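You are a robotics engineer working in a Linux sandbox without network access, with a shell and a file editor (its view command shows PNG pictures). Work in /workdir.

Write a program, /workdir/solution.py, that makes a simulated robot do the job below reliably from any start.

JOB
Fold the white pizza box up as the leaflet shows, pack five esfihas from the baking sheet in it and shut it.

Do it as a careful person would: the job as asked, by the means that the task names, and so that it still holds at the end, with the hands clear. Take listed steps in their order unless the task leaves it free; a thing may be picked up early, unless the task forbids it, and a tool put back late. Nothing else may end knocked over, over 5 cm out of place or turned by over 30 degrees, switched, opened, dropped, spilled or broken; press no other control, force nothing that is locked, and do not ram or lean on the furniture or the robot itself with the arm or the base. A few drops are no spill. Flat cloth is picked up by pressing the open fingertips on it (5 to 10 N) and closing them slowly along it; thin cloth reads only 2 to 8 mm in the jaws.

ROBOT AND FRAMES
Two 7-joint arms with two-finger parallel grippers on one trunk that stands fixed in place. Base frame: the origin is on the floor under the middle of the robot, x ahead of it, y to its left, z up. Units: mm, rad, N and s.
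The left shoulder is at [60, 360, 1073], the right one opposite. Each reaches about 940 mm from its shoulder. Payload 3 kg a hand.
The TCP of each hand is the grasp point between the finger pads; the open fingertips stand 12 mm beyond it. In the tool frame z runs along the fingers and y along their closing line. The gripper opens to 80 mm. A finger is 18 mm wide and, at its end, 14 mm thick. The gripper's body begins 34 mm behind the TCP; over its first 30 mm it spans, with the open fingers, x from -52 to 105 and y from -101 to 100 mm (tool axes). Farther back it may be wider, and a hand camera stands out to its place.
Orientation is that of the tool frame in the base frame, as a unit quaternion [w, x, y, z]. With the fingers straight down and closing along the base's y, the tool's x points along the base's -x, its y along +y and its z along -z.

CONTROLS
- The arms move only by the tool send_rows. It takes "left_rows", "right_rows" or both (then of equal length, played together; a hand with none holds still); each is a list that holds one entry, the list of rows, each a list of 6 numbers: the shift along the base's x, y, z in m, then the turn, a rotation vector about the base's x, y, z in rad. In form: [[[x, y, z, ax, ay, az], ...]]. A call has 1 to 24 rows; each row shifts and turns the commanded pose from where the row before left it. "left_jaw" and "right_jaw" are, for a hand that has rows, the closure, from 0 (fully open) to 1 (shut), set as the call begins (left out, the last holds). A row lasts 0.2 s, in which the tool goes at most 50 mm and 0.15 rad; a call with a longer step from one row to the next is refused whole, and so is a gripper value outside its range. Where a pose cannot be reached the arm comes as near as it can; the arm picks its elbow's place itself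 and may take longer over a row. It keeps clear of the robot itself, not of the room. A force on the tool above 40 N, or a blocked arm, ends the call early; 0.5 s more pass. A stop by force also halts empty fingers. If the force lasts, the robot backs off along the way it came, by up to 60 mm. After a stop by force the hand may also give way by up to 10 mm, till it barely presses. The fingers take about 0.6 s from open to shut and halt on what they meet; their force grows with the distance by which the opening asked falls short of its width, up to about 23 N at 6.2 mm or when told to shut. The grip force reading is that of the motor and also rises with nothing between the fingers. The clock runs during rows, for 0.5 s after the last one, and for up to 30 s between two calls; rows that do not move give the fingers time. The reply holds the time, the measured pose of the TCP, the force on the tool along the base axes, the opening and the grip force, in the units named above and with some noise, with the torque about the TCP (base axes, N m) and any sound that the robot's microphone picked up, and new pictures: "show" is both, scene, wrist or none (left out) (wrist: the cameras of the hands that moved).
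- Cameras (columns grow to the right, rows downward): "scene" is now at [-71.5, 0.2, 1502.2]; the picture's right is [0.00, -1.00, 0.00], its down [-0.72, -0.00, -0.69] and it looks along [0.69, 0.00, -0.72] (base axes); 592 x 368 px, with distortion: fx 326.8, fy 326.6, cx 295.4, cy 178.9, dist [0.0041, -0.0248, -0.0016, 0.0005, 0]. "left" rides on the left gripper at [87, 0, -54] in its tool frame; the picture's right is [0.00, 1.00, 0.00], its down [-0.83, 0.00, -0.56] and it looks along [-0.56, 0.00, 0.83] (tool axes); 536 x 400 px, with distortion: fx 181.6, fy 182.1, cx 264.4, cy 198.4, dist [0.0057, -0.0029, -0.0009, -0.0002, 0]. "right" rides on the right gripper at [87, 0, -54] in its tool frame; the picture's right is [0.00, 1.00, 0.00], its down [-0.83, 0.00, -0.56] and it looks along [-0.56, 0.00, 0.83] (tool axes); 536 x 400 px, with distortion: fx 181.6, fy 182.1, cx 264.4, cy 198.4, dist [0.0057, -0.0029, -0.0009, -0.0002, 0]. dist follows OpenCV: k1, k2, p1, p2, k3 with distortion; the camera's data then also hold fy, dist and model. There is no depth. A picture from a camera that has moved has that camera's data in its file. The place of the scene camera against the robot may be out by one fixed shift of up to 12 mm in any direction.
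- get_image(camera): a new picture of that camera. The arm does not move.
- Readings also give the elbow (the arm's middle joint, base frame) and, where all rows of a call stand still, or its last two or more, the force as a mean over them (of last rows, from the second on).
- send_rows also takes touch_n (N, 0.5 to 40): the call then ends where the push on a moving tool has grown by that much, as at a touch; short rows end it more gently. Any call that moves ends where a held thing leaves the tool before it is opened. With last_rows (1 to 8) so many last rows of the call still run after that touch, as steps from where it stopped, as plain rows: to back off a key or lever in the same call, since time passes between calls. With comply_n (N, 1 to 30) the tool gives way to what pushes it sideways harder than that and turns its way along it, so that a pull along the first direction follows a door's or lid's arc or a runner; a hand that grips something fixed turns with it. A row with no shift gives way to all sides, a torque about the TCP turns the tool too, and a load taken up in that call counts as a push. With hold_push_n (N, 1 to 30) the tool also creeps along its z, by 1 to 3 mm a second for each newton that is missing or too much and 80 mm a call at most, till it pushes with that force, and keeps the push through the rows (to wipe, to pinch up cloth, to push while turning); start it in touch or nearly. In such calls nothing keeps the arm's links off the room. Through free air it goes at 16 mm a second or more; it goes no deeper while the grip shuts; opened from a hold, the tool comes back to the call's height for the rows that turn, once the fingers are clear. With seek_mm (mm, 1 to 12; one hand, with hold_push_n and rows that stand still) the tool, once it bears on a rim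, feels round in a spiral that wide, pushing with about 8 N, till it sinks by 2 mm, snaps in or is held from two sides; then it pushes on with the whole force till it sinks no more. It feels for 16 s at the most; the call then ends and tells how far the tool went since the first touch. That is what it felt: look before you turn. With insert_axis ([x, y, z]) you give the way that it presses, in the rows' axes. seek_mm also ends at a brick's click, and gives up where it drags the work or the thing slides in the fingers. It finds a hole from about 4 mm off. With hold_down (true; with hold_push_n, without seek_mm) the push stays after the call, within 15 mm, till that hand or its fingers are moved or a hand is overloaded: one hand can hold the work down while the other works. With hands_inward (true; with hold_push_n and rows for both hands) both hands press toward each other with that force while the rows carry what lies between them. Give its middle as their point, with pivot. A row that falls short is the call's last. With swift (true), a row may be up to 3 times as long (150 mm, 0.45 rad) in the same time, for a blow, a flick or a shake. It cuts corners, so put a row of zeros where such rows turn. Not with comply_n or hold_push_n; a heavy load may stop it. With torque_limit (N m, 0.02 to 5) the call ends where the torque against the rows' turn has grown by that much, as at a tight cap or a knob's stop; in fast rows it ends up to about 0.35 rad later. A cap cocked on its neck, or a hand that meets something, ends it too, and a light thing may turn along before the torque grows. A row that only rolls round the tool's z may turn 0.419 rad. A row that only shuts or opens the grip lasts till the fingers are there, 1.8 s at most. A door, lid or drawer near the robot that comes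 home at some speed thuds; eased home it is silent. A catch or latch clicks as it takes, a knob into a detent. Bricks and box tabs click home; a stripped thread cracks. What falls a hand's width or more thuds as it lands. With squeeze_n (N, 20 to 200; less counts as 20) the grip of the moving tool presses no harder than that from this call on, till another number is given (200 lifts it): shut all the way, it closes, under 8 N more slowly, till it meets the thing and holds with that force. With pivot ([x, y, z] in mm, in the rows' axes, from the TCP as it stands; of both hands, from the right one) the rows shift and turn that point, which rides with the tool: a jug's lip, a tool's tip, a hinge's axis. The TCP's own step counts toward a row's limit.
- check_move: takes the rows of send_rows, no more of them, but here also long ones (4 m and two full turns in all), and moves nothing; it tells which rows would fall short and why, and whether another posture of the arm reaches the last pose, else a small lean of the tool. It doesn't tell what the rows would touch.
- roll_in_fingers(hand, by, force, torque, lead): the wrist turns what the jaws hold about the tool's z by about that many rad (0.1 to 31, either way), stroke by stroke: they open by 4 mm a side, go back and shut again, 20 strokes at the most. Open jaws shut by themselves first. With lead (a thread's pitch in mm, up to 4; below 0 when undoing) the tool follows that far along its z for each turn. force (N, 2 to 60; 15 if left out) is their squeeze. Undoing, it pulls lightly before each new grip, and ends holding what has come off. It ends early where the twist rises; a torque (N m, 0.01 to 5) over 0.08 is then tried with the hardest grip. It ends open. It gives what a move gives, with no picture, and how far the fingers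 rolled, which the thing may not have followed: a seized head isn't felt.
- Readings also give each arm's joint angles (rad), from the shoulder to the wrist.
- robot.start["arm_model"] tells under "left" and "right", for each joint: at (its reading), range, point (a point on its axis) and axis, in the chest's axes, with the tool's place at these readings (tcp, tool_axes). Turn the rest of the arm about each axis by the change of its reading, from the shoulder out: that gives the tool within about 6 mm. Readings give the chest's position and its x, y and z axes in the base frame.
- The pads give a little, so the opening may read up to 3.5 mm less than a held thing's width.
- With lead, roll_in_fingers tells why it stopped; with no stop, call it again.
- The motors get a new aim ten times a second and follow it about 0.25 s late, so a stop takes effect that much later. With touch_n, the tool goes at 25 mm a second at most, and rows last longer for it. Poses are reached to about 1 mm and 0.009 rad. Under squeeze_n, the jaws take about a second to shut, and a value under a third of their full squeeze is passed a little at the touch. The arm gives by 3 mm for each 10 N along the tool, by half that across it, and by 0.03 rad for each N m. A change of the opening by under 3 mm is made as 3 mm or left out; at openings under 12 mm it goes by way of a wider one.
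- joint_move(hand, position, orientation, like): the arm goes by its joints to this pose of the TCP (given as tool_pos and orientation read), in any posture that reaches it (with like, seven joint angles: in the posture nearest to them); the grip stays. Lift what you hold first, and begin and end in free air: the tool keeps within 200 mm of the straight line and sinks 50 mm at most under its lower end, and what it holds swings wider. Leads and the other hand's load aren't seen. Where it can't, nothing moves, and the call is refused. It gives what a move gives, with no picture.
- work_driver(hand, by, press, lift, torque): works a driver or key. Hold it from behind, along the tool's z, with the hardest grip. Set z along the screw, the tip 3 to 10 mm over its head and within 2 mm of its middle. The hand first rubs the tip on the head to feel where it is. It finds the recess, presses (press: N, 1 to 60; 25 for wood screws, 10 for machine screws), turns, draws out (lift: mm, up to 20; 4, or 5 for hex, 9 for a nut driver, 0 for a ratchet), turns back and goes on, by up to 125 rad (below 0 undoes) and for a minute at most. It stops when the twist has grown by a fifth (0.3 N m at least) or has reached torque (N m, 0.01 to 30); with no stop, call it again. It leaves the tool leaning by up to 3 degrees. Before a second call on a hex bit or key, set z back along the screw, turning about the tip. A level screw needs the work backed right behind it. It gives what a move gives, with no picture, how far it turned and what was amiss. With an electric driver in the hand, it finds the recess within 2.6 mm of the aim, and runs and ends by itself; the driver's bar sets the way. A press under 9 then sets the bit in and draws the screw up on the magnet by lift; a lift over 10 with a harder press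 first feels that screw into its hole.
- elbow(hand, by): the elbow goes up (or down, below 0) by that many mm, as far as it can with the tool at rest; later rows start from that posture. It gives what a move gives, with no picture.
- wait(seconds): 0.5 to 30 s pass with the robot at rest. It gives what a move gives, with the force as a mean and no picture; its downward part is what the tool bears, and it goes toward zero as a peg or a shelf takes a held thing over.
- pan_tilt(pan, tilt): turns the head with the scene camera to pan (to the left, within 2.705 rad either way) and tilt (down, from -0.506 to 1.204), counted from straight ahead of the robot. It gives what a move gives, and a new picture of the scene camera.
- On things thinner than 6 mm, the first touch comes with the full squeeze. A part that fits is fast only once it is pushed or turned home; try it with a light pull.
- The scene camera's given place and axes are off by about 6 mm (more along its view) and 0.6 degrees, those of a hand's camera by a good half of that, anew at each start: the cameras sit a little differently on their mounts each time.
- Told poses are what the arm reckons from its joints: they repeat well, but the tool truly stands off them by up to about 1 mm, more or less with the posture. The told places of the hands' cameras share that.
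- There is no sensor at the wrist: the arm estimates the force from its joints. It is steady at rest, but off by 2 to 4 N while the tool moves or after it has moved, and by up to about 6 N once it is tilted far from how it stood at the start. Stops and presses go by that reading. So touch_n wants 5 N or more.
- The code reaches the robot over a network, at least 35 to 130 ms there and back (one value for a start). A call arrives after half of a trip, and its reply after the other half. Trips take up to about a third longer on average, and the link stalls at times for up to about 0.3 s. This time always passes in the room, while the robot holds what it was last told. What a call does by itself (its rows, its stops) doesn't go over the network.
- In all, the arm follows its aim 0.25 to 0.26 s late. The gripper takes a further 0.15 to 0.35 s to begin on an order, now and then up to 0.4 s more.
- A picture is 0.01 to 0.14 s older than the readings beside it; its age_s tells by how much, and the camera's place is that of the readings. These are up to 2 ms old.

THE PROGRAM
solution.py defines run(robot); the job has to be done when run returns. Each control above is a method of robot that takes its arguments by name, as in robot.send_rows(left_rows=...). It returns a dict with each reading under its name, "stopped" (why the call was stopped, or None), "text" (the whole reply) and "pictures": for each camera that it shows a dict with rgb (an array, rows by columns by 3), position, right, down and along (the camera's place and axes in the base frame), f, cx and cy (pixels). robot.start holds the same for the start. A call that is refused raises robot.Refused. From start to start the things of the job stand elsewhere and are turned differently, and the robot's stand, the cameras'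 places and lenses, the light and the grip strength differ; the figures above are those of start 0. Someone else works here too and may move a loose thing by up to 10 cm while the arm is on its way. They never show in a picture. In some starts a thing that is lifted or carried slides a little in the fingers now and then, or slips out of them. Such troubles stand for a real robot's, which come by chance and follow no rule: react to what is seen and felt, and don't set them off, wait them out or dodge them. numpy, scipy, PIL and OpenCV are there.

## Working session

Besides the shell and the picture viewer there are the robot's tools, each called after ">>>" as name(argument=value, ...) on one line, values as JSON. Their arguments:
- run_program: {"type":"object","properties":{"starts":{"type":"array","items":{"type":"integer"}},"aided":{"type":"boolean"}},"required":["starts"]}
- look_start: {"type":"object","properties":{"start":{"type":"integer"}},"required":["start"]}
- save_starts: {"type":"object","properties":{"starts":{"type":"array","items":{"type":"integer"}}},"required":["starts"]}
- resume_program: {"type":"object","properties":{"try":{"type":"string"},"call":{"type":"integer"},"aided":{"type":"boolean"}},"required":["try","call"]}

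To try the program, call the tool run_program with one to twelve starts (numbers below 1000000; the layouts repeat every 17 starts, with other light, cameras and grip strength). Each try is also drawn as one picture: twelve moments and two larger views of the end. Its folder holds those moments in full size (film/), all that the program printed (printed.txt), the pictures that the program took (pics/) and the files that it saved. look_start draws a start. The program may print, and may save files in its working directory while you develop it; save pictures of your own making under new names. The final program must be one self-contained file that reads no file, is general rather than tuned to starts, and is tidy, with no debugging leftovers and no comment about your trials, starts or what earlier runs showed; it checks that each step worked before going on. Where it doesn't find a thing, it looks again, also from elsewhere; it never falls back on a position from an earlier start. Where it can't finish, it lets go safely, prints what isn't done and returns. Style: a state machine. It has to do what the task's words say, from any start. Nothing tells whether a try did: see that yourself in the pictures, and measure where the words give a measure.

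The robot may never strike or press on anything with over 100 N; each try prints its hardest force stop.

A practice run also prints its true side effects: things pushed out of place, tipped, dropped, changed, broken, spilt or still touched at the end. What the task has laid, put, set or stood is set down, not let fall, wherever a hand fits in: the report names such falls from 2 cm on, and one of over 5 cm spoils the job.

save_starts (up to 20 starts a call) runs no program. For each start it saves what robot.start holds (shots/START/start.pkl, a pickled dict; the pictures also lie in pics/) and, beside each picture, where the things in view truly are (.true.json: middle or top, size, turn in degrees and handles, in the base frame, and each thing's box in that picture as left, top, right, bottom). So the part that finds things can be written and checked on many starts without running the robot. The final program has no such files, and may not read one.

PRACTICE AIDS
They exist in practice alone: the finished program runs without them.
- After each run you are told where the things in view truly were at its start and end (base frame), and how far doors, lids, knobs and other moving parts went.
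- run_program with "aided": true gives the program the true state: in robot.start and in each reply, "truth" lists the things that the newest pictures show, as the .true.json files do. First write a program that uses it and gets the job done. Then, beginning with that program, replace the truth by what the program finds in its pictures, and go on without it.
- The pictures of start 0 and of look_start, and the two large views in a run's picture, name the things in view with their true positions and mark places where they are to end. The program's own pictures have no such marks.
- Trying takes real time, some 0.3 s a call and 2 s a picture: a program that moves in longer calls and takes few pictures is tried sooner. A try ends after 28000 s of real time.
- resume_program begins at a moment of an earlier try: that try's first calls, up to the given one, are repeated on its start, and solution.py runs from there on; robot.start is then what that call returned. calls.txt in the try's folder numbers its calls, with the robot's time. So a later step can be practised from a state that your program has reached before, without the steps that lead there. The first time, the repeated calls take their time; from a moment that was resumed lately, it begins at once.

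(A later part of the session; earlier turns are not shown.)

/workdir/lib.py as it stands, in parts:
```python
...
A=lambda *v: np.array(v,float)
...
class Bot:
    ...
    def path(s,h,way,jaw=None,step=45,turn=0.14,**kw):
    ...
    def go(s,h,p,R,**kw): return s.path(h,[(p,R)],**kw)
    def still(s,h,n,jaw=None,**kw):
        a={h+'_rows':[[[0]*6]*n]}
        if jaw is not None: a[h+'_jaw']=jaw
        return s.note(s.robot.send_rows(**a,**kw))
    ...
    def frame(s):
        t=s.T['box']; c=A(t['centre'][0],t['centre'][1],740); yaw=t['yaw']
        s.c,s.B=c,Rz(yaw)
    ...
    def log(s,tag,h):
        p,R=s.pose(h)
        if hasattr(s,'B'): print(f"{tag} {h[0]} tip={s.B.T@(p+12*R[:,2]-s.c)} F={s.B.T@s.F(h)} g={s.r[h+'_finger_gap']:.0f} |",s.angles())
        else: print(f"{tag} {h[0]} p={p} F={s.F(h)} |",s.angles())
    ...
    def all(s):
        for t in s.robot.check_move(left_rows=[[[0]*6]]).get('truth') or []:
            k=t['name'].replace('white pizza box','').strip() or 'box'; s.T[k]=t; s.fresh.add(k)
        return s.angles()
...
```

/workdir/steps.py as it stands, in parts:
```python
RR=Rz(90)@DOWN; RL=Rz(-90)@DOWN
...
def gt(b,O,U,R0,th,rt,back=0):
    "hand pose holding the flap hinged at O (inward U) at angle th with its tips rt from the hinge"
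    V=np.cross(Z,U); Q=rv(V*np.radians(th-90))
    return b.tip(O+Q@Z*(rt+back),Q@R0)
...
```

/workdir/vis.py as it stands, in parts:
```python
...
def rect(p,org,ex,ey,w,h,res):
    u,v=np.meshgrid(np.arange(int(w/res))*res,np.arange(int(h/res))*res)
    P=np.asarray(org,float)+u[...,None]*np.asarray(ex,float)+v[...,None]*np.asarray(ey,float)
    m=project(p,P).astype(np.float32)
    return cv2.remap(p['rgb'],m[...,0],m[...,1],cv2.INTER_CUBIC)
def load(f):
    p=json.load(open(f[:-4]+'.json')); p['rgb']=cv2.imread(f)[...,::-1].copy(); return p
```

>>> resume_program(try="031_start13", call=9, aided=true)

```text
start 13: the program ran to its end; ended at 58 s after 26 calls; force stops 0; side effects: none; picture: runs/033_start13/film.png
truly, at the start (base frame, mm): white pizza box middle [590.0, 247.0, 741.0], turned -6.0 degrees; esfiha middle [684.0, -195.0, 753.0], turned 75.0 degrees; white pizza box inside top [590.0, 249.0, 743.0], turned -6.0 degrees; esfiha middle [604.0, -242.0, 753.0], turned 5.0 degrees; esfiha middle [589.0, -78.0, 753.0], turned -75.0 degrees; esfiha middle [596.0, -160.0, 753.0], turned 145.0 degrees; esfiha middle [676.0, -110.0, 753.0], turned -145.0 degrees; white pizza box back wall middle [603.0, 369.0, 741.0], turned to -0.0 degrees (shut 90.0, open 0.0); white pizza box left side middle [473.0, 260.0, 741.0], turned to 0.0 degrees (shut 90.0, open 0.0); baking sheet middle [638.0, -156.0, 745.0], turned 5.0 degrees; white pizza box right side middle [706.0, 234.0, 741.0], turned to 0.0 degrees (shut 90.0, open 0.0); white pizza box left back ear middle [487.0, 381.0, 741.0], turned to 0.0 degrees (shut 90.0, open 0.0); white pizza box front wall middle [576.0, 126.0, 741.0], turned to -0.0 degrees (shut 90.0,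 open 0.0); white pizza box right back ear middle [719.0, 355.0, 741.0], turned to 0.0 degrees (shut 90.0, open 0.0); white pizza box wall top middle [573.0, 102.0, 741.0], turned to 0.0 degrees (shut 90.0, open 0.0); white pizza box left front ear middle [460.0, 137.0, 741.0], turned to 0.0 degrees (shut 90.0, open 0.0)
truly, at the end (base frame, mm): white pizza box middle [611.0, 223.0, 741.0], turned 0.0 degrees; esfiha middle [684.0, -195.0, 753.0], turned 75.0 degrees; white pizza box inside top [611.0, 225.0, 743.0], turned 0.0 degrees; esfiha middle [604.0, -242.0, 753.0], turned 5.0 degrees; esfiha middle [589.0, -78.0, 753.0], turned -75.0 degrees; esfiha middle [596.0, -160.0, 753.0], turned 145.0 degrees; esfiha middle [676.0, -110.0, 753.0], turned -145.0 degrees; white pizza box right side middle [728.0, 224.0, 742.0], turned to 0.7 degrees (shut 90.0, open 0.0); white pizza box back wall middle [610.0, 345.0, 741.0], turned to 0.0 degrees (shut 90.0, open 0.0); white pizza box right back ear middle [727.0, 345.0, 742.0], turned to 0.2 degrees (shut 90.0, open 0.0); white pizza box left side middle [499.0, 222.0, 755.0], turned to 40.6 degrees (shut 90.0, open 0.0); white pizza box left back ear middle [498.0, 344.0, 755.0], turned to 0.2 degrees (shut 90.0, open 0.0); white pizza box left front ear middle [500.0, 98.0, 755.0], turned to -0.0 degrees (shut 90.0, open 0.0); white pizza box front wall middle [612.0, 101.0, 742.0], turned to 0.1 degrees (shut 90.0, open 0.0); white pizza box right front ear middle [729.0, 100.0, 742.0], turned to 0.0 degrees (shut 90.0, open 0.0); white pizza box lid middle [609.0, 462.0, 742.0], turned to 0.0 degrees (shut 90.0, open 0.0)
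truly, parts that move: white pizza box back wall turns from 90 (shut) to 0 (open) degrees: -0 at the start, -0.2 to 1.1 on the way, 0 at the end; white pizza box left side turns from 90 (shut) to 0 (open) degrees: 0 at the start, 0 to 118.6 on the way, 40.6 at the end; white pizza box right side turns from 90 (shut) to 0 (open) degrees: 0 at the start, 0 to 0.8 on the way, 0.7 at the end; white pizza box left back ear turns from 90 (shut) to 0 (open) degrees: 0 at the start, 0 to 0.2 on the way, 0.2 at the end; white pizza box front wall turns from 90 (shut) to 0 (open) degrees: -0 at the start, -0 to 0.3 on the way, 0.1 at the end; white pizza box right back ear turns from 90 (shut) to 0 (open) degrees: 0 at the start, 0 to 0.2 on the way, 0.2 at the end; white pizza box wall top turns from 90 (shut) to 0 (open) degrees: 0 at the start, 0 to 0 on the way, -0 at the end; white pizza box left front ear turns from 90 (shut) to 0 (open) degrees: 0 at the start, 0 to 0 on the way, -0 at the end
shut r tip=[-111.2  -29.6   12.4] F=[-0.3  1.4  4.9] g=3 | RS=0.8 LS=26.9 box 506 225 741 y-2 t0
gt r tip=[-35.6 -30.   24.2] F=[ 3.6 -1.6  9.2] g=2 | RS=0.8 LS=118.6 box 547 221 741 y-3 t0
gt r tip=[-55.7 -28.6  23.4] F=[0.1 0.7 7.3] g=2 | RS=0.7 LS=59.0 box 552 220 741 y-4 t0
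tilt r tip=[-63.5 -29.   14.4] F=[-1.  -2.2 11. ] g=2 | LS=27.8 box 555 219 754 y-4 t6
  SHORT left [-34.6  45.   48.2] 
pre l tip=[135.4 100.2 116.3] F=[ 0.9 -1.   0.5] g=72 | RS=0.7 LS=27.7 box 555 219 753 y-4 t5
  SHORT left [23.3 40.5 82.2] 
at l tip=[133.3  99.9 114.3] F=[ 0.7 -0.9  1.1] g=72 | RS=0.7 LS=27.6 box 555 219 753 y-4 t5
shut l tip=[132.5  98.9 113.8] F=[ 0.5 -0.9  1.4] g=0 | RS=0.7 LS=27.6 box 555 219 753 y-4 t5
free l tip=[133.   99.4 114. ] F=[-0.7 -2.   0.7] g=0 | RS=0.7 LS=45.1 box 555 219 742 y-4 t0
gt l tip=[87.9 58.7 20.3] F=[0.1 0.7 0.8] g=0 | RS=0.7 LS=45.1 box 555 219 742 y-4 t0
gt l tip=[100.6  59.3  16.5] F=[-0.1 -1.3  0. ] g=0 | RS=0.7 LS=45.1 box 555 219 742 y-4 t0
over r tip=[-74.6  -0.   15.1] F=[-0.8  0.4  5.2] g=0 | BW=1.1 RS=0.7 LS=20.7 box 615 224 748 y1 t4
over r tip=[-74.9   0.1  14.1] F=[-0.7  0.6  4.3] g=0 | BW=1.1 RS=0.7 LS=18.9 box 615 224 748 y1 t4
over r tip=[-74.4   0.2  14.6] F=[0.6 1.  3.9] g=0 | BW=0.7 RS=0.7 LS=18.9 box 615 224 746 y1 t3
off r tip=[-128.5    0.    81.2] F=[0.9 1.4 0.3] g=0 | RS=0.7 LS=40.6 box 611 223 741 y0 t0
RS=0.7 LS=40.6 box 611 223 741 y0 t0
```

```bash
cd /workdir; ls; cat lib.py steps.py e.py; cat mk.sh
```

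```text
__pycache__
e.py
ik.py
lib.py
mk.sh
mont.py
pics
runs
shots
solution.py
start0
steps.py
tmp
vis.py
import numpy as np, pickle
from scipy.spatial.transform import Rotation as Rot
np.set_printoptions(precision=1,suppress=True,linewidth=200)
def q2R(q): return Rot.from_quat([q[1],q[2],q[3],q[0]]).as_matrix()
DOWN=np.diag([-1.,1,-1])
def rv(v): return Rot.from_rotvec(v).as_matrix()
def vr(R): return Rot.from_matrix(R).as_rotvec()
def Rx(d): return rv([np.radians(d),0,0])
def Ry(d): return rv([0,np.radians(d),0])
def Rz(d): return rv([0,0,np.radians(d)])
A=lambda *v: np.array(v,float)
sind=lambda a: np.sin(np.radians(a))
cosd=lambda a: np.cos(np.radians(a))
SHORTN={'left side':'LS','right side':'RS','left front ear':'LFE','right front ear':'RFE','left back ear':'LBE','right back ear':'RBE','front wall':'FW','wall top':'WT','inner wall':'IW','back wall':'BW','lid':'LID','left lid wing':'LW','right lid wing':'RW','lid flap':'FL'}
class Bot:
    def __init__(s,robot):
        s.robot=robot; s.r={}; s.T={}; s.fresh=set(); s.note(robot.start)
        if 'left_tool_pos' not in s.r: s.note(robot.wait(seconds=0.5))
        s.cmd={h:s.pose(h) for h in('left','right')}
    def note(s,r):
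        s.r={**s.r,**r}
        tr=r.get('truth')
        if tr:
            s.fresh=set()
            for t in tr:
                k=t['name'].replace('white pizza box','').strip() or 'box'
                s.T[k]=t; s.fresh.add(k)
        return r
    def pose(s,h): return np.array(s.r[h+'_tool_pos']),q2R(s.r[h+'_orientation'])
    def F(s,h): return np.array(s.r[h+'_ft_force'])
    def sync(s,h): s.cmd[h]=s.pose(h)
    def angles(s): return ' '.join(f"{SHORTN.get(k,k)}={t['now']:.1f}" for k,t in s.T.items() if 'now' in t and k in s.fresh and abs(t['now'])>0.5)+(" box %d %d %d y%d t%d"%(*s.T['box']['centre'],s.T['box']['yaw'],s.T['box']['tilt']) if 'box' in s.fresh else '')
    def rows(s,h,way,step,turn):
        p0,R0=s.cmd[h]; out=[]
        for p,R in way:
            d=np.array(p)-p0; w=vr(R@R0.T)
            n=int(max(1,np.ceil(max(np.linalg.norm(d)/step,np.linalg.norm(w)/turn))))
            out+=[list(d/n/1000)+list(w/n)]*n; p0,R0=np.array(p),R
        return out
    def path(s,h,way,jaw=None,step=45,turn=0.14,**kw):
        rows=s.rows(h,way,step,turn)
        for i in range(0,len(rows),24):
            a={h+'_rows':[rows[i:i+24]]}
            if jaw is not None: a[h+'_jaw']=jaw
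            s.note(s.robot.send_rows(**a,**kw))
            if s.r['stopped']:
                if 'touch_n' not in kw: print('  STOP',h,s.r['stopped'][:120])
                s.sync(h); return s.r
        s.cmd[h]=(np.array(way[-1][0]),way[-1][1])
        e=s.pose(h)[0]-way[-1][0]
        if np.linalg.norm(e)>15 and 'hold_push_n' not in kw:
            print('  SHORT',h,e,s.r['text'].split('time_s')[0][:200]); s.sync(h)
        return s.r
    def go(s,h,p,R,**kw): return s.path(h,[(p,R)],**kw)
    def still(s,h,n,jaw=None,**kw):
        a={h+'_rows':[[[0]*6]*n]}
        if jaw is not None: a[h+'_jaw']=jaw
        return s.note(s.robot.send_rows(**a,**kw))
    def pic(s,c): return s.note(s.robot.get_image(camera=c))['pictures'][c]
    def frame(s):
        t=s.T['box']; c=A(t['centre'][0],t['centre'][1],740); yaw=t['yaw']
        s.c,s.B=c,Rz(yaw)
    def W(s,*p): return s.c+s.B@A(*p)
    def tip(s,p,R,off=(0,0,12)):
        "TCP pose (base) that puts tool point off at box point p with box-frame orientation R"
        Rw=s.B@R; return s.W(*p)-Rw@A(*off),Rw
    def log(s,tag,h):
        p,R=s.pose(h)
        if hasattr(s,'B'): print(f"{tag} {h[0]} tip={s.B.T@(p+12*R[:,2]-s.c)} F={s.B.T@s.F(h)} g={s.r[h+'_finger_gap']:.0f} |",s.angles())
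        else: print(f"{tag} {h[0]} p={p} F={s.F(h)} |",s.angles())
    def local(s,h,off=(0,0,12)):
        p,R=s.pose(h); return s.B.T@(p+R@A(*off)-s.c)
    def all(s):
        for t in s.robot.check_move(left_rows=[[[0]*6]]).get('truth') or []:
            k=t['name'].replace('white pizza box','').strip() or 'box'; s.T[k]=t; s.fresh.add(k)
        return s.angles()
    def hold(s,h,p,R,n=25,jaw=0):
        s.go(h,*s.tip((p[0],p[1],70),R),jaw=jaw)
        s.go(h,*s.tip((p[0],p[1],8),R))
        s.go(h,*s.tip((p[0],p[1],-3),R),touch_n=6,step=4)
        s.still(h,8,hold_push_n=n,hold_down=True)
    def unhold(s,h,dz=80):
        p,R=s.pose(h); s.cmd[h]=(p-A(0,0,s.F(h)[2]/2.3),R)
        s.go(h,p+A(0,0,dz),R,step=25); s.sync(h)
Z=A(0,0,1)
RR=Rz(90)@DOWN; RL=Rz(-90)@DOWN
def drag(b,h,p,to):
    R=Rx(20 if h=='right' else -20)@DOWN
    a=b.W(p[0],p[1],0); t=12*R[:,2]
    b.go(h,a+Z*70-t,R,jaw=1); b.go(h,a+Z*14-t,R); b.go(h,a-Z*2-t,R,touch_n=6,step=4)
    q=b.pose(h)[0]-Z*4; b.go(h,q,R)
    q=q+A(to[0]-a[0],to[1]-a[1],0); b.go(h,q,R,step=8); b.go(h,q+Z*60,R)
def gt(b,O,U,R0,th,rt,back=0):
    "hand pose holding the flap hinged at O (inward U) at angle th with its tips rt from the hinge"
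    V=np.cross(Z,U); Q=rv(V*np.radians(th-90))
    return b.tip(O+Q@Z*(rt+back),Q@R0)
def pushover(b,h,s,y,ang,R,half,r=34):
    U=A(-s,0,0); O=A(s*96.4,y,1.4)
    def P(u,z): return b.tip(O+U*(u-half)+Z*z,R)
    pt=lambda t:(-r*cosd(t)-1.4*sind(t),r*sind(t)-1.4*cosd(t))
    b.go(h,*P(-32,75),jaw=1); b.go(h,*P(-32,27))
    b.path(h,[P(-6,31)]+[P(*pt(t)) for t in (100,115,130,145,ang)],step=10); b.log('over',h)
    for i in range(2):
        e=(b.local(h)-O)[2]-pt(ang)[1]
        p,Rw=b.cmd[h]; b.go(h,p-Z*e*1.1,Rw); b.log('over',h)
    b.path(h,[P(*pt(t)) for t in (140,115,95)]+[P(-20,36),P(-22,80)],step=20); b.log('off',h)
def near_side(b,dx=50):
    h='right'; O=A(-96.4,-30,1.4); U=A(1,0,0)
    b.path(h,[gt(b,O,U,RR,60,18,90),gt(b,O,U,RR,33,18,60)],jaw=0.1)
    b.go(h,*gt(b,O,U,RR,33,18)); b.still(h,5,jaw=1); b.log('shut',h)
    O=O+A(dx,0,4)
    b.path(h,[gt(b,O,U,RR,t,18) for t in (50,80,100,120)],step=20,turn=0.12); b.log('gt',h)
    b.path(h,[gt(b,O,U,RR,t,18) for t in (100,80,60)],step=20); b.log('gt',h)
    cb=(b.c,b.B); b.all(); b.frame(); new=(b.c,b.B); b.c,b.B=cb
    b.path(h,[gt(b,O,U,RR,t,18) for t in (40,22)],step=20); b.log('tilt',h)
    b.c,b.B=new
def far_side(b):
    h='left'; U=A(-1,0,0); b.all()
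    tau=b.T['box']['tilt']; N=A(-96.4,60,5); hinge=lambda t: N+192.8*A(cosd(t),0,sind(t))
    th=tau+25
    b.go(h,*gt(b,hinge(tau),U,RL,th,18,70),jaw=0.1); b.log('pre',h); b.pic('left')
    b.go(h,*gt(b,hinge(tau),U,RL,th,18)); b.log('at',h)
    b.still(h,5,jaw=1); b.log('shut',h)
    b.still('right',3,jaw=0.5); p,R=b.cmd['right']; b.path('right',[(p-50*R[:,2],R),(p+A(-40,-60,110),b.B@DOWN)]); b.log('free',h)
    b.path(h,[gt(b,hinge(tau*(1-k)),U,RL,th+(120-th)*k,18) for k in (.25,.5,.75,1)],step=20,turn=0.12); b.log('gt',h)
    b.path(h,[gt(b,hinge(0)-Z*6,U,RL,t,18) for t in (100,75)]); b.log('gt',h)
def run(robot):
    b=Bot(robot); b.all(); b.frame()
    near_side(b); far_side(b)
    b.all(); b.frame()
    pushover(b,'right',-1,0,160,DOWN,9)
    print(b.all()); b.pic('scene')
cat lib.py steps.py e.py > solution.py
```

View /workdir/start0/pics/000_scene.png

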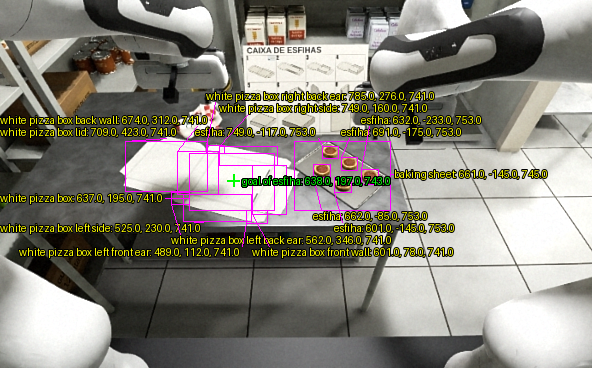

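```bash
cd /workdir; cat runs/032_start13/printed.txt | cut -c1-150 | head -40; cat > e.py <<'E'
def run(robot):
    b=Bot(robot); b.all(); b.frame()
    h='right'; O=A(-96.4,-30,1.4); U=A(1,0,0)
    b.path(h,[gt(b,O,U,RR,60,18,90),gt(b,O,U,RR,33,18,60)],jaw=0.1)
    b.go(h,*gt(b,O,U,RR,33,18)); b.still(h,5,jaw=1); b.log('shut',h)
    O=O+A(50,0,4)
    b.path(h,[gt(b,O,U,RR,t,18) for t in (50,80,100,120)],step=20,turn=0.12); b.log('gt',h)
    for k in range(3):
        b.path(h,[gt(b,O,U,RR,t,18) for t in (100,80)],step=20)
        b.still(h,6,jaw=0.3); b.log('rest',h)
        b.still(h,6,jaw=1)
        b.path(h,[gt(b,O,U,RR,t,18) for t in (100,120)],step=20,turn=0.12); b.log('gt',h)
    b.path(h,[gt(b,O,U,RR,t,18) for t in (100,80)],step=20)
    b.still(h,6,jaw=0.3); b.log('rest',h)
E
./mk.sh
```

```text
at r tip=[-109.4  -19.6   10.2] F=[-0.4  1.2  1.8] g=72 |  box 498 223 741 y-3 t0
shut r tip=[-108.   -20.1   11.8] F=[1.  0.8 6.1] g=3 | RS=0.8 LS=31.8 box 504 224 741 y-3 t0
moved r tip=[-68.8 -20.   16.2] F=[1.1 1.3 2.4] g=3 | RS=0.9 LS=32.5 box 543 222 743 y-3 t1
60:57.9/t1/g2.7/F2  22:20.5/t1/g2.7/F5 
60:58.3/t1/g2.7/F2  22:22.5/t0/g2.7/F5 
90:88.8/t0/g2.7/F4  40:39.9/t0/g2.7/F2 
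90:89.1/t0/g2.7/F1  40:40.5/t0/g2.7/F2 
90:89.3/t0/g2.7/F4  40:40.2/t0/g2.7/F4 
120:119.2/t0/g2.7/F3  55:55.4/t0/g2.7/F3 
120:119.7/t0/g2.7/F6  55:55.3/t0/g2.7/F4  55:55.1/t0/g2.7/F3 
125:124.5/t0/g2.7/F4 130:125.4/t1/g2.7/F12   SHORT right [11.1  9.3  8.9] 
135:125.4/t2/g2.7/F25 60:64.6/t0/g2.7/F20 
```

>>> resume_program(try="031_start13", call=9, aided=true)

```text
start 13: the program ran to its end; ended at 53 s after 19 calls; force stops 1, the hardest at 46 N; side effects: none; picture: runs/034_start13/film.png
truly, at the start (base frame, mm): white pizza box middle [590.0, 247.0, 741.0], turned -6.0 degrees; esfiha middle [684.0, -195.0, 753.0], turned 75.0 degrees; white pizza box inside top [590.0, 249.0, 743.0], turned -6.0 degrees; esfiha middle [604.0, -242.0, 753.0], turned 5.0 degrees; esfiha middle [589.0, -78.0, 753.0], turned -75.0 degrees; esfiha middle [596.0, -160.0, 753.0], turned 145.0 degrees; esfiha middle [676.0, -110.0, 753.0], turned -145.0 degrees; white pizza box back wall middle [603.0, 369.0, 741.0], turned to -0.0 degrees (shut 90.0, open 0.0); white pizza box left side middle [473.0, 260.0, 741.0], turned to 0.0 degrees (shut 90.0, open 0.0); baking sheet middle [638.0, -156.0, 745.0], turned 5.0 degrees; white pizza box right side middle [706.0, 234.0, 741.0], turned to 0.0 degrees (shut 90.0, open 0.0); white pizza box left back ear middle [487.0, 381.0, 741.0], turned to 0.0 degrees (shut 90.0, open 0.0); white pizza box front wall middle [576.0, 126.0, 741.0], turned to -0.0 degrees (shut 90.0, open 0.0); white pizza box right back ear middle [719.0, 355.0, 741.0], turned to 0.0 degrees (shut 90.0, open 0.0); white pizza box wall top middle [573.0, 102.0, 741.0], turned to 0.0 degrees (shut 90.0, open 0.0); white pizza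 box left front ear middle [460.0, 137.0, 741.0], turned to 0.0 degrees (shut 90.0, open 0.0)
truly, at the end (base frame, mm): white pizza box middle [561.0, 221.0, 741.0], turned -2.0 degrees; esfiha middle [684.0, -195.0, 753.0], turned 75.0 degrees; white pizza box inside top [561.0, 223.0, 743.0], turned -2.0 degrees; esfiha middle [604.0, -242.0, 753.0], turned 5.0 degrees; esfiha middle [589.0, -78.0, 753.0], turned -75.0 degrees; esfiha middle [596.0, -160.0, 753.0], turned 145.0 degrees; esfiha middle [676.0, -110.0, 753.0], turned -145.0 degrees; white pizza box left side middle [455.0, 226.0, 760.0], turned to 63.1 degrees (shut 90.0, open 0.0); white pizza box left front ear middle [450.0, 102.0, 760.0], turned to -0.0 degrees (shut 90.0, open 0.0); white pizza box front wall middle [556.0, 99.0, 742.0], turned to 0.1 degrees (shut 90.0, open 0.0); white pizza box left back ear middle [460.0, 347.0, 760.0], turned to 0.2 degrees (shut 90.0, open 0.0); white pizza box wall top middle [555.0, 75.0, 742.0], turned to -0.0 degrees (shut 90.0, open 0.0); white pizza box inner wall middle [554.0, 52.0, 742.0], turned to -0.0 degrees (shut 90.0, open 0.0); white pizza box back wall middle [566.0, 344.0, 741.0], turned to -0.0 degrees (shut 90.0, open 0.0); white pizza box right side middle [678.0, 217.0, 742.0], turned to 0.7 degrees (shut 90.0, open 0.0); white pizza box right front ear middle [672.0, 93.0, 742.0], turned to 0.1 degrees (shut 90.0, open 0.0)
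truly, parts that move: white pizza box back wall turns from 90 (shut) to 0 (open) degrees: -0 at the start, -0 to 0.1 on the way, -0 at the end; white pizza box left side turns from 90 (shut) to 0 (open) degrees: 0 at the start, 0 to 118.7 on the way, 63.1 at the end; white pizza box right side turns from 90 (shut) to 0 (open) degrees: 0 at the start, 0 to 0.8 on the way, 0.7 at the end; white pizza box left back ear turns from 90 (shut) to 0 (open) degrees: 0 at the start, 0 to 0.2 on the way, 0.2 at the end; white pizza box front wall turns from 90 (shut) to 0 (open) degrees: -0 at the start, -0 to 0.3 on the way, 0.1 at the end; white pizza box right back ear turns from 90 (shut) to 0 (open) degrees: 0 at the start, 0 to 0.2 on the way, 0.2 at the end; white pizza box wall top turns from 90 (shut) to 0 (open) degrees: 0 at the start, 0 to 0 on the way, -0 at the end; white pizza box left front ear turns from 90 (shut) to 0 (open) degrees: 0 at the start, 0 to 0 on the way, -0 at the end
shut r tip=[-111.2  -29.6   12.4] F=[-0.3  1.4  4.9] g=3 | RS=0.8 LS=26.9 box 506 225 741 y-2 t0
gt r tip=[-35.5 -29.8  24.2] F=[ 3.4 -0.1  7.3] g=2 | RS=0.8 LS=118.7 box 547 221 741 y-3 t0
rest r tip=[-50.4 -27.6  26.6] F=[0.5 0.4 2.1] g=56 | RS=0.8 LS=59.1 box 549 222 741 y-3 t0
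gt r tip=[-32.6 -29.1  28.4] F=[ 4.7 -0.6 14.8] g=2 | RS=0.7 LS=117.7 box 548 221 741 y-3 t0
rest r tip=[-50.3 -27.2  31. ] F=[-0.   0.7  1.2] g=56 | RS=0.7 LS=61.7 box 549 222 742 y-3 t0
gt r tip=[-31.7 -28.3  31.5] F=[ 7.6  0.3 20.1] g=2 | RS=0.7 LS=116.9 box 548 220 741 y-3 t0
rest r tip=[-50.7 -27.1  34. ] F=[3.1 0.4 2.6] g=56 | RS=0.7 LS=63.1 box 550 222 741 y-3 t0
  SHORT right [ 6.   3.2 16.8] 
gt r tip=[-31.5 -26.4  37.8] F=[ 6.2  0.2 32.6] g=3 | RS=0.7 LS=98.4 box 558 222 741 y-3 t0
  STOP right stopped in row 3 (right hand): the force on the tool passed its limit at 46 N (the readings are from after the stop); th
rest r tip=[-30.9 -25.8  36.8] F=[1.9 0.3 2.8] g=56 | RS=0.7 LS=63.1 box 561 221 741 y-2 t0
```

```bash
cd /workdir
cat vis.py mont.py; sed -n 1,60p ik.py; python3 - <<'E'
import pickle,numpy as np,cv2,sys
sys.path.insert(0,'.')
from vis import *
ims=[]
for n in range(17):
    s=pickle.load(open(f'shots/{n}/start.pkl','rb'))
    p=s['pictures']['scene']
    im=rect(p,np.array([1050,750,740.]),np.array([0,-1.,0]),np.array([-1.,0,0]),1200,800,4)
    im=np.ascontiguousarray(im)
    for x in range(300,1050,100): cv2.line(im,(0,(1050-x)//4),(8,(1050-x)//4),(255,255,0),1)
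    for x in (400,800): cv2.line(im,(0,(1050-x)//4),(300,(1050-x)//4),(0,255,0),1)
    cv2.line(im,(750//4,0),(750//4,200),(0,255,0),1)
    cv2.putText(im,str(n),(10,14),0,0.5,(255,0,0),2)
    ims.append(im)
ims.append(ims[0]*0);ims+= [ims[0]*0]*2
M=np.vstack([np.hstack(ims[i:i+5]) for i in range(0,20,5)])
cv2.imwrite('tmp/lay.png',M[:,:,::-1]); print(M.shape)
E
```

```text
import cv2,numpy as np,json,pickle
def project(p,P):
    P=np.asarray(P,float); d=P-np.asarray(p['position'])
    z=d@np.asarray(p['along']); z=np.where(z<1,1e-3,z); x=d@np.asarray(p['right'])/z; y=d@np.asarray(p['down'])/z
    k1,k2,p1,p2,k3=p['dist']; r2=np.minimum(x*x+y*y,4); s=1+k1*r2+k2*r2*r2+k3*r2**3
    xd=x*s+2*p1*x*y+p2*(r2+2*x*x); yd=y*s+p1*(r2+2*y*y)+2*p2*x*y
    return np.stack([p['f']*xd+p['cx'],p['fy']*yd+p['cy']],-1)
def rect(p,org,ex,ey,w,h,res):
    u,v=np.meshgrid(np.arange(int(w/res))*res,np.arange(int(h/res))*res)
    P=np.asarray(org,float)+u[...,None]*np.asarray(ex,float)+v[...,None]*np.asarray(ey,float)
    m=project(p,P).astype(np.float32)
    return cv2.remap(p['rgb'],m[...,0],m[...,1],cv2.INTER_CUBIC)
def load(f):
    p=json.load(open(f[:-4]+'.json')); p['rgb']=cv2.imread(f)[...,::-1].copy(); return p
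import sys,cv2,numpy as np
# usage: mont.py out cols scale files...
out,cols,sc=sys.argv[1],int(sys.argv[2]),float(sys.argv[3])
ims=[]
for f in sys.argv[4:]:
    im=cv2.imread(f)
    im=cv2.resize(im,None,fx=sc,fy=sc,interpolation=cv2.INTER_CUBIC if sc>1 else cv2.INTER_AREA)
    cv2.putText(im,f.split('/')[-1][:-4],(4,14),cv2.FONT_HERSHEY_SIMPLEX,0.5,(0,255,255),1)
    ims.append(im)
H=max(i.shape[0] for i in ims);W=max(i.shape[1] for i in ims)
ims=[cv2.copyMakeBorder(i,0,H-i.shape[0],0,W-i.shape[1],cv2.BORDER_CONSTANT) for i in ims]
while len(ims)%cols: ims.append(np.zeros_like(ims[0]))
cv2.imwrite(out,np.vstack([np.hstack(ims[i:i+cols]) for i in range(0,len(ims),cols)]))
import pickle,numpy as np
from lib import *
from scipy.optimize import least_squares
S=pickle.load(open('shots/13/start.pkl','rb')); M=S['arm_model']
def chain(h):
    m=M[h]; J=[dict(at=a,range=r,point=p,axis=x) for a,r,p,x in zip(m['at'],m['range'],m['point'],m['axis'])]
    return m,J
def fk(h,q):
    m,J=chain(h); R=np.eye(3); t=np.zeros(3); pts=[]
    for j,qi in zip(J,q):
        p=np.array(j['point']); pts.append(R@p+t)
        Rj=rv(np.array(j['axis'])*(qi-j['at'])); t=t+R@(p-Rj@p); R=R@Rj
    c=np.array(S['chest position'])
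    return R@np.array(m['tcp'])+t+c, R@np.array(m['tool_axes']).T, np.array(pts)+c
def ik(h,p,R,q0=None):
    m,J=chain(h); lo=np.array([j['range'][0] for j in J])+0.05; hi=np.array([j['range'][1] for j in J])-0.05
    q0=np.array([j['at'] for j in J]) if q0 is None else q0
    def f(q):
        pp,RR,_=fk(h,q); return np.r_[pp-p,200*vr(RR@R.T),0.3*(q-q0)]
    r=least_squares(f,np.clip(q0,lo+1e-3,hi-1e-3),bounds=(lo,hi),max_nfev=60)
    return np.linalg.norm(r.fun[:6]),r.x
if __name__=='__main__':
    print(M['left'].keys() if isinstance(M['left'],dict) else M['left'])
    m,J=chain('left'); print([j['range'] for j in J]); print(fk('left',[j['at'] for j in J])[:2])
(800, 1500, 3)
```

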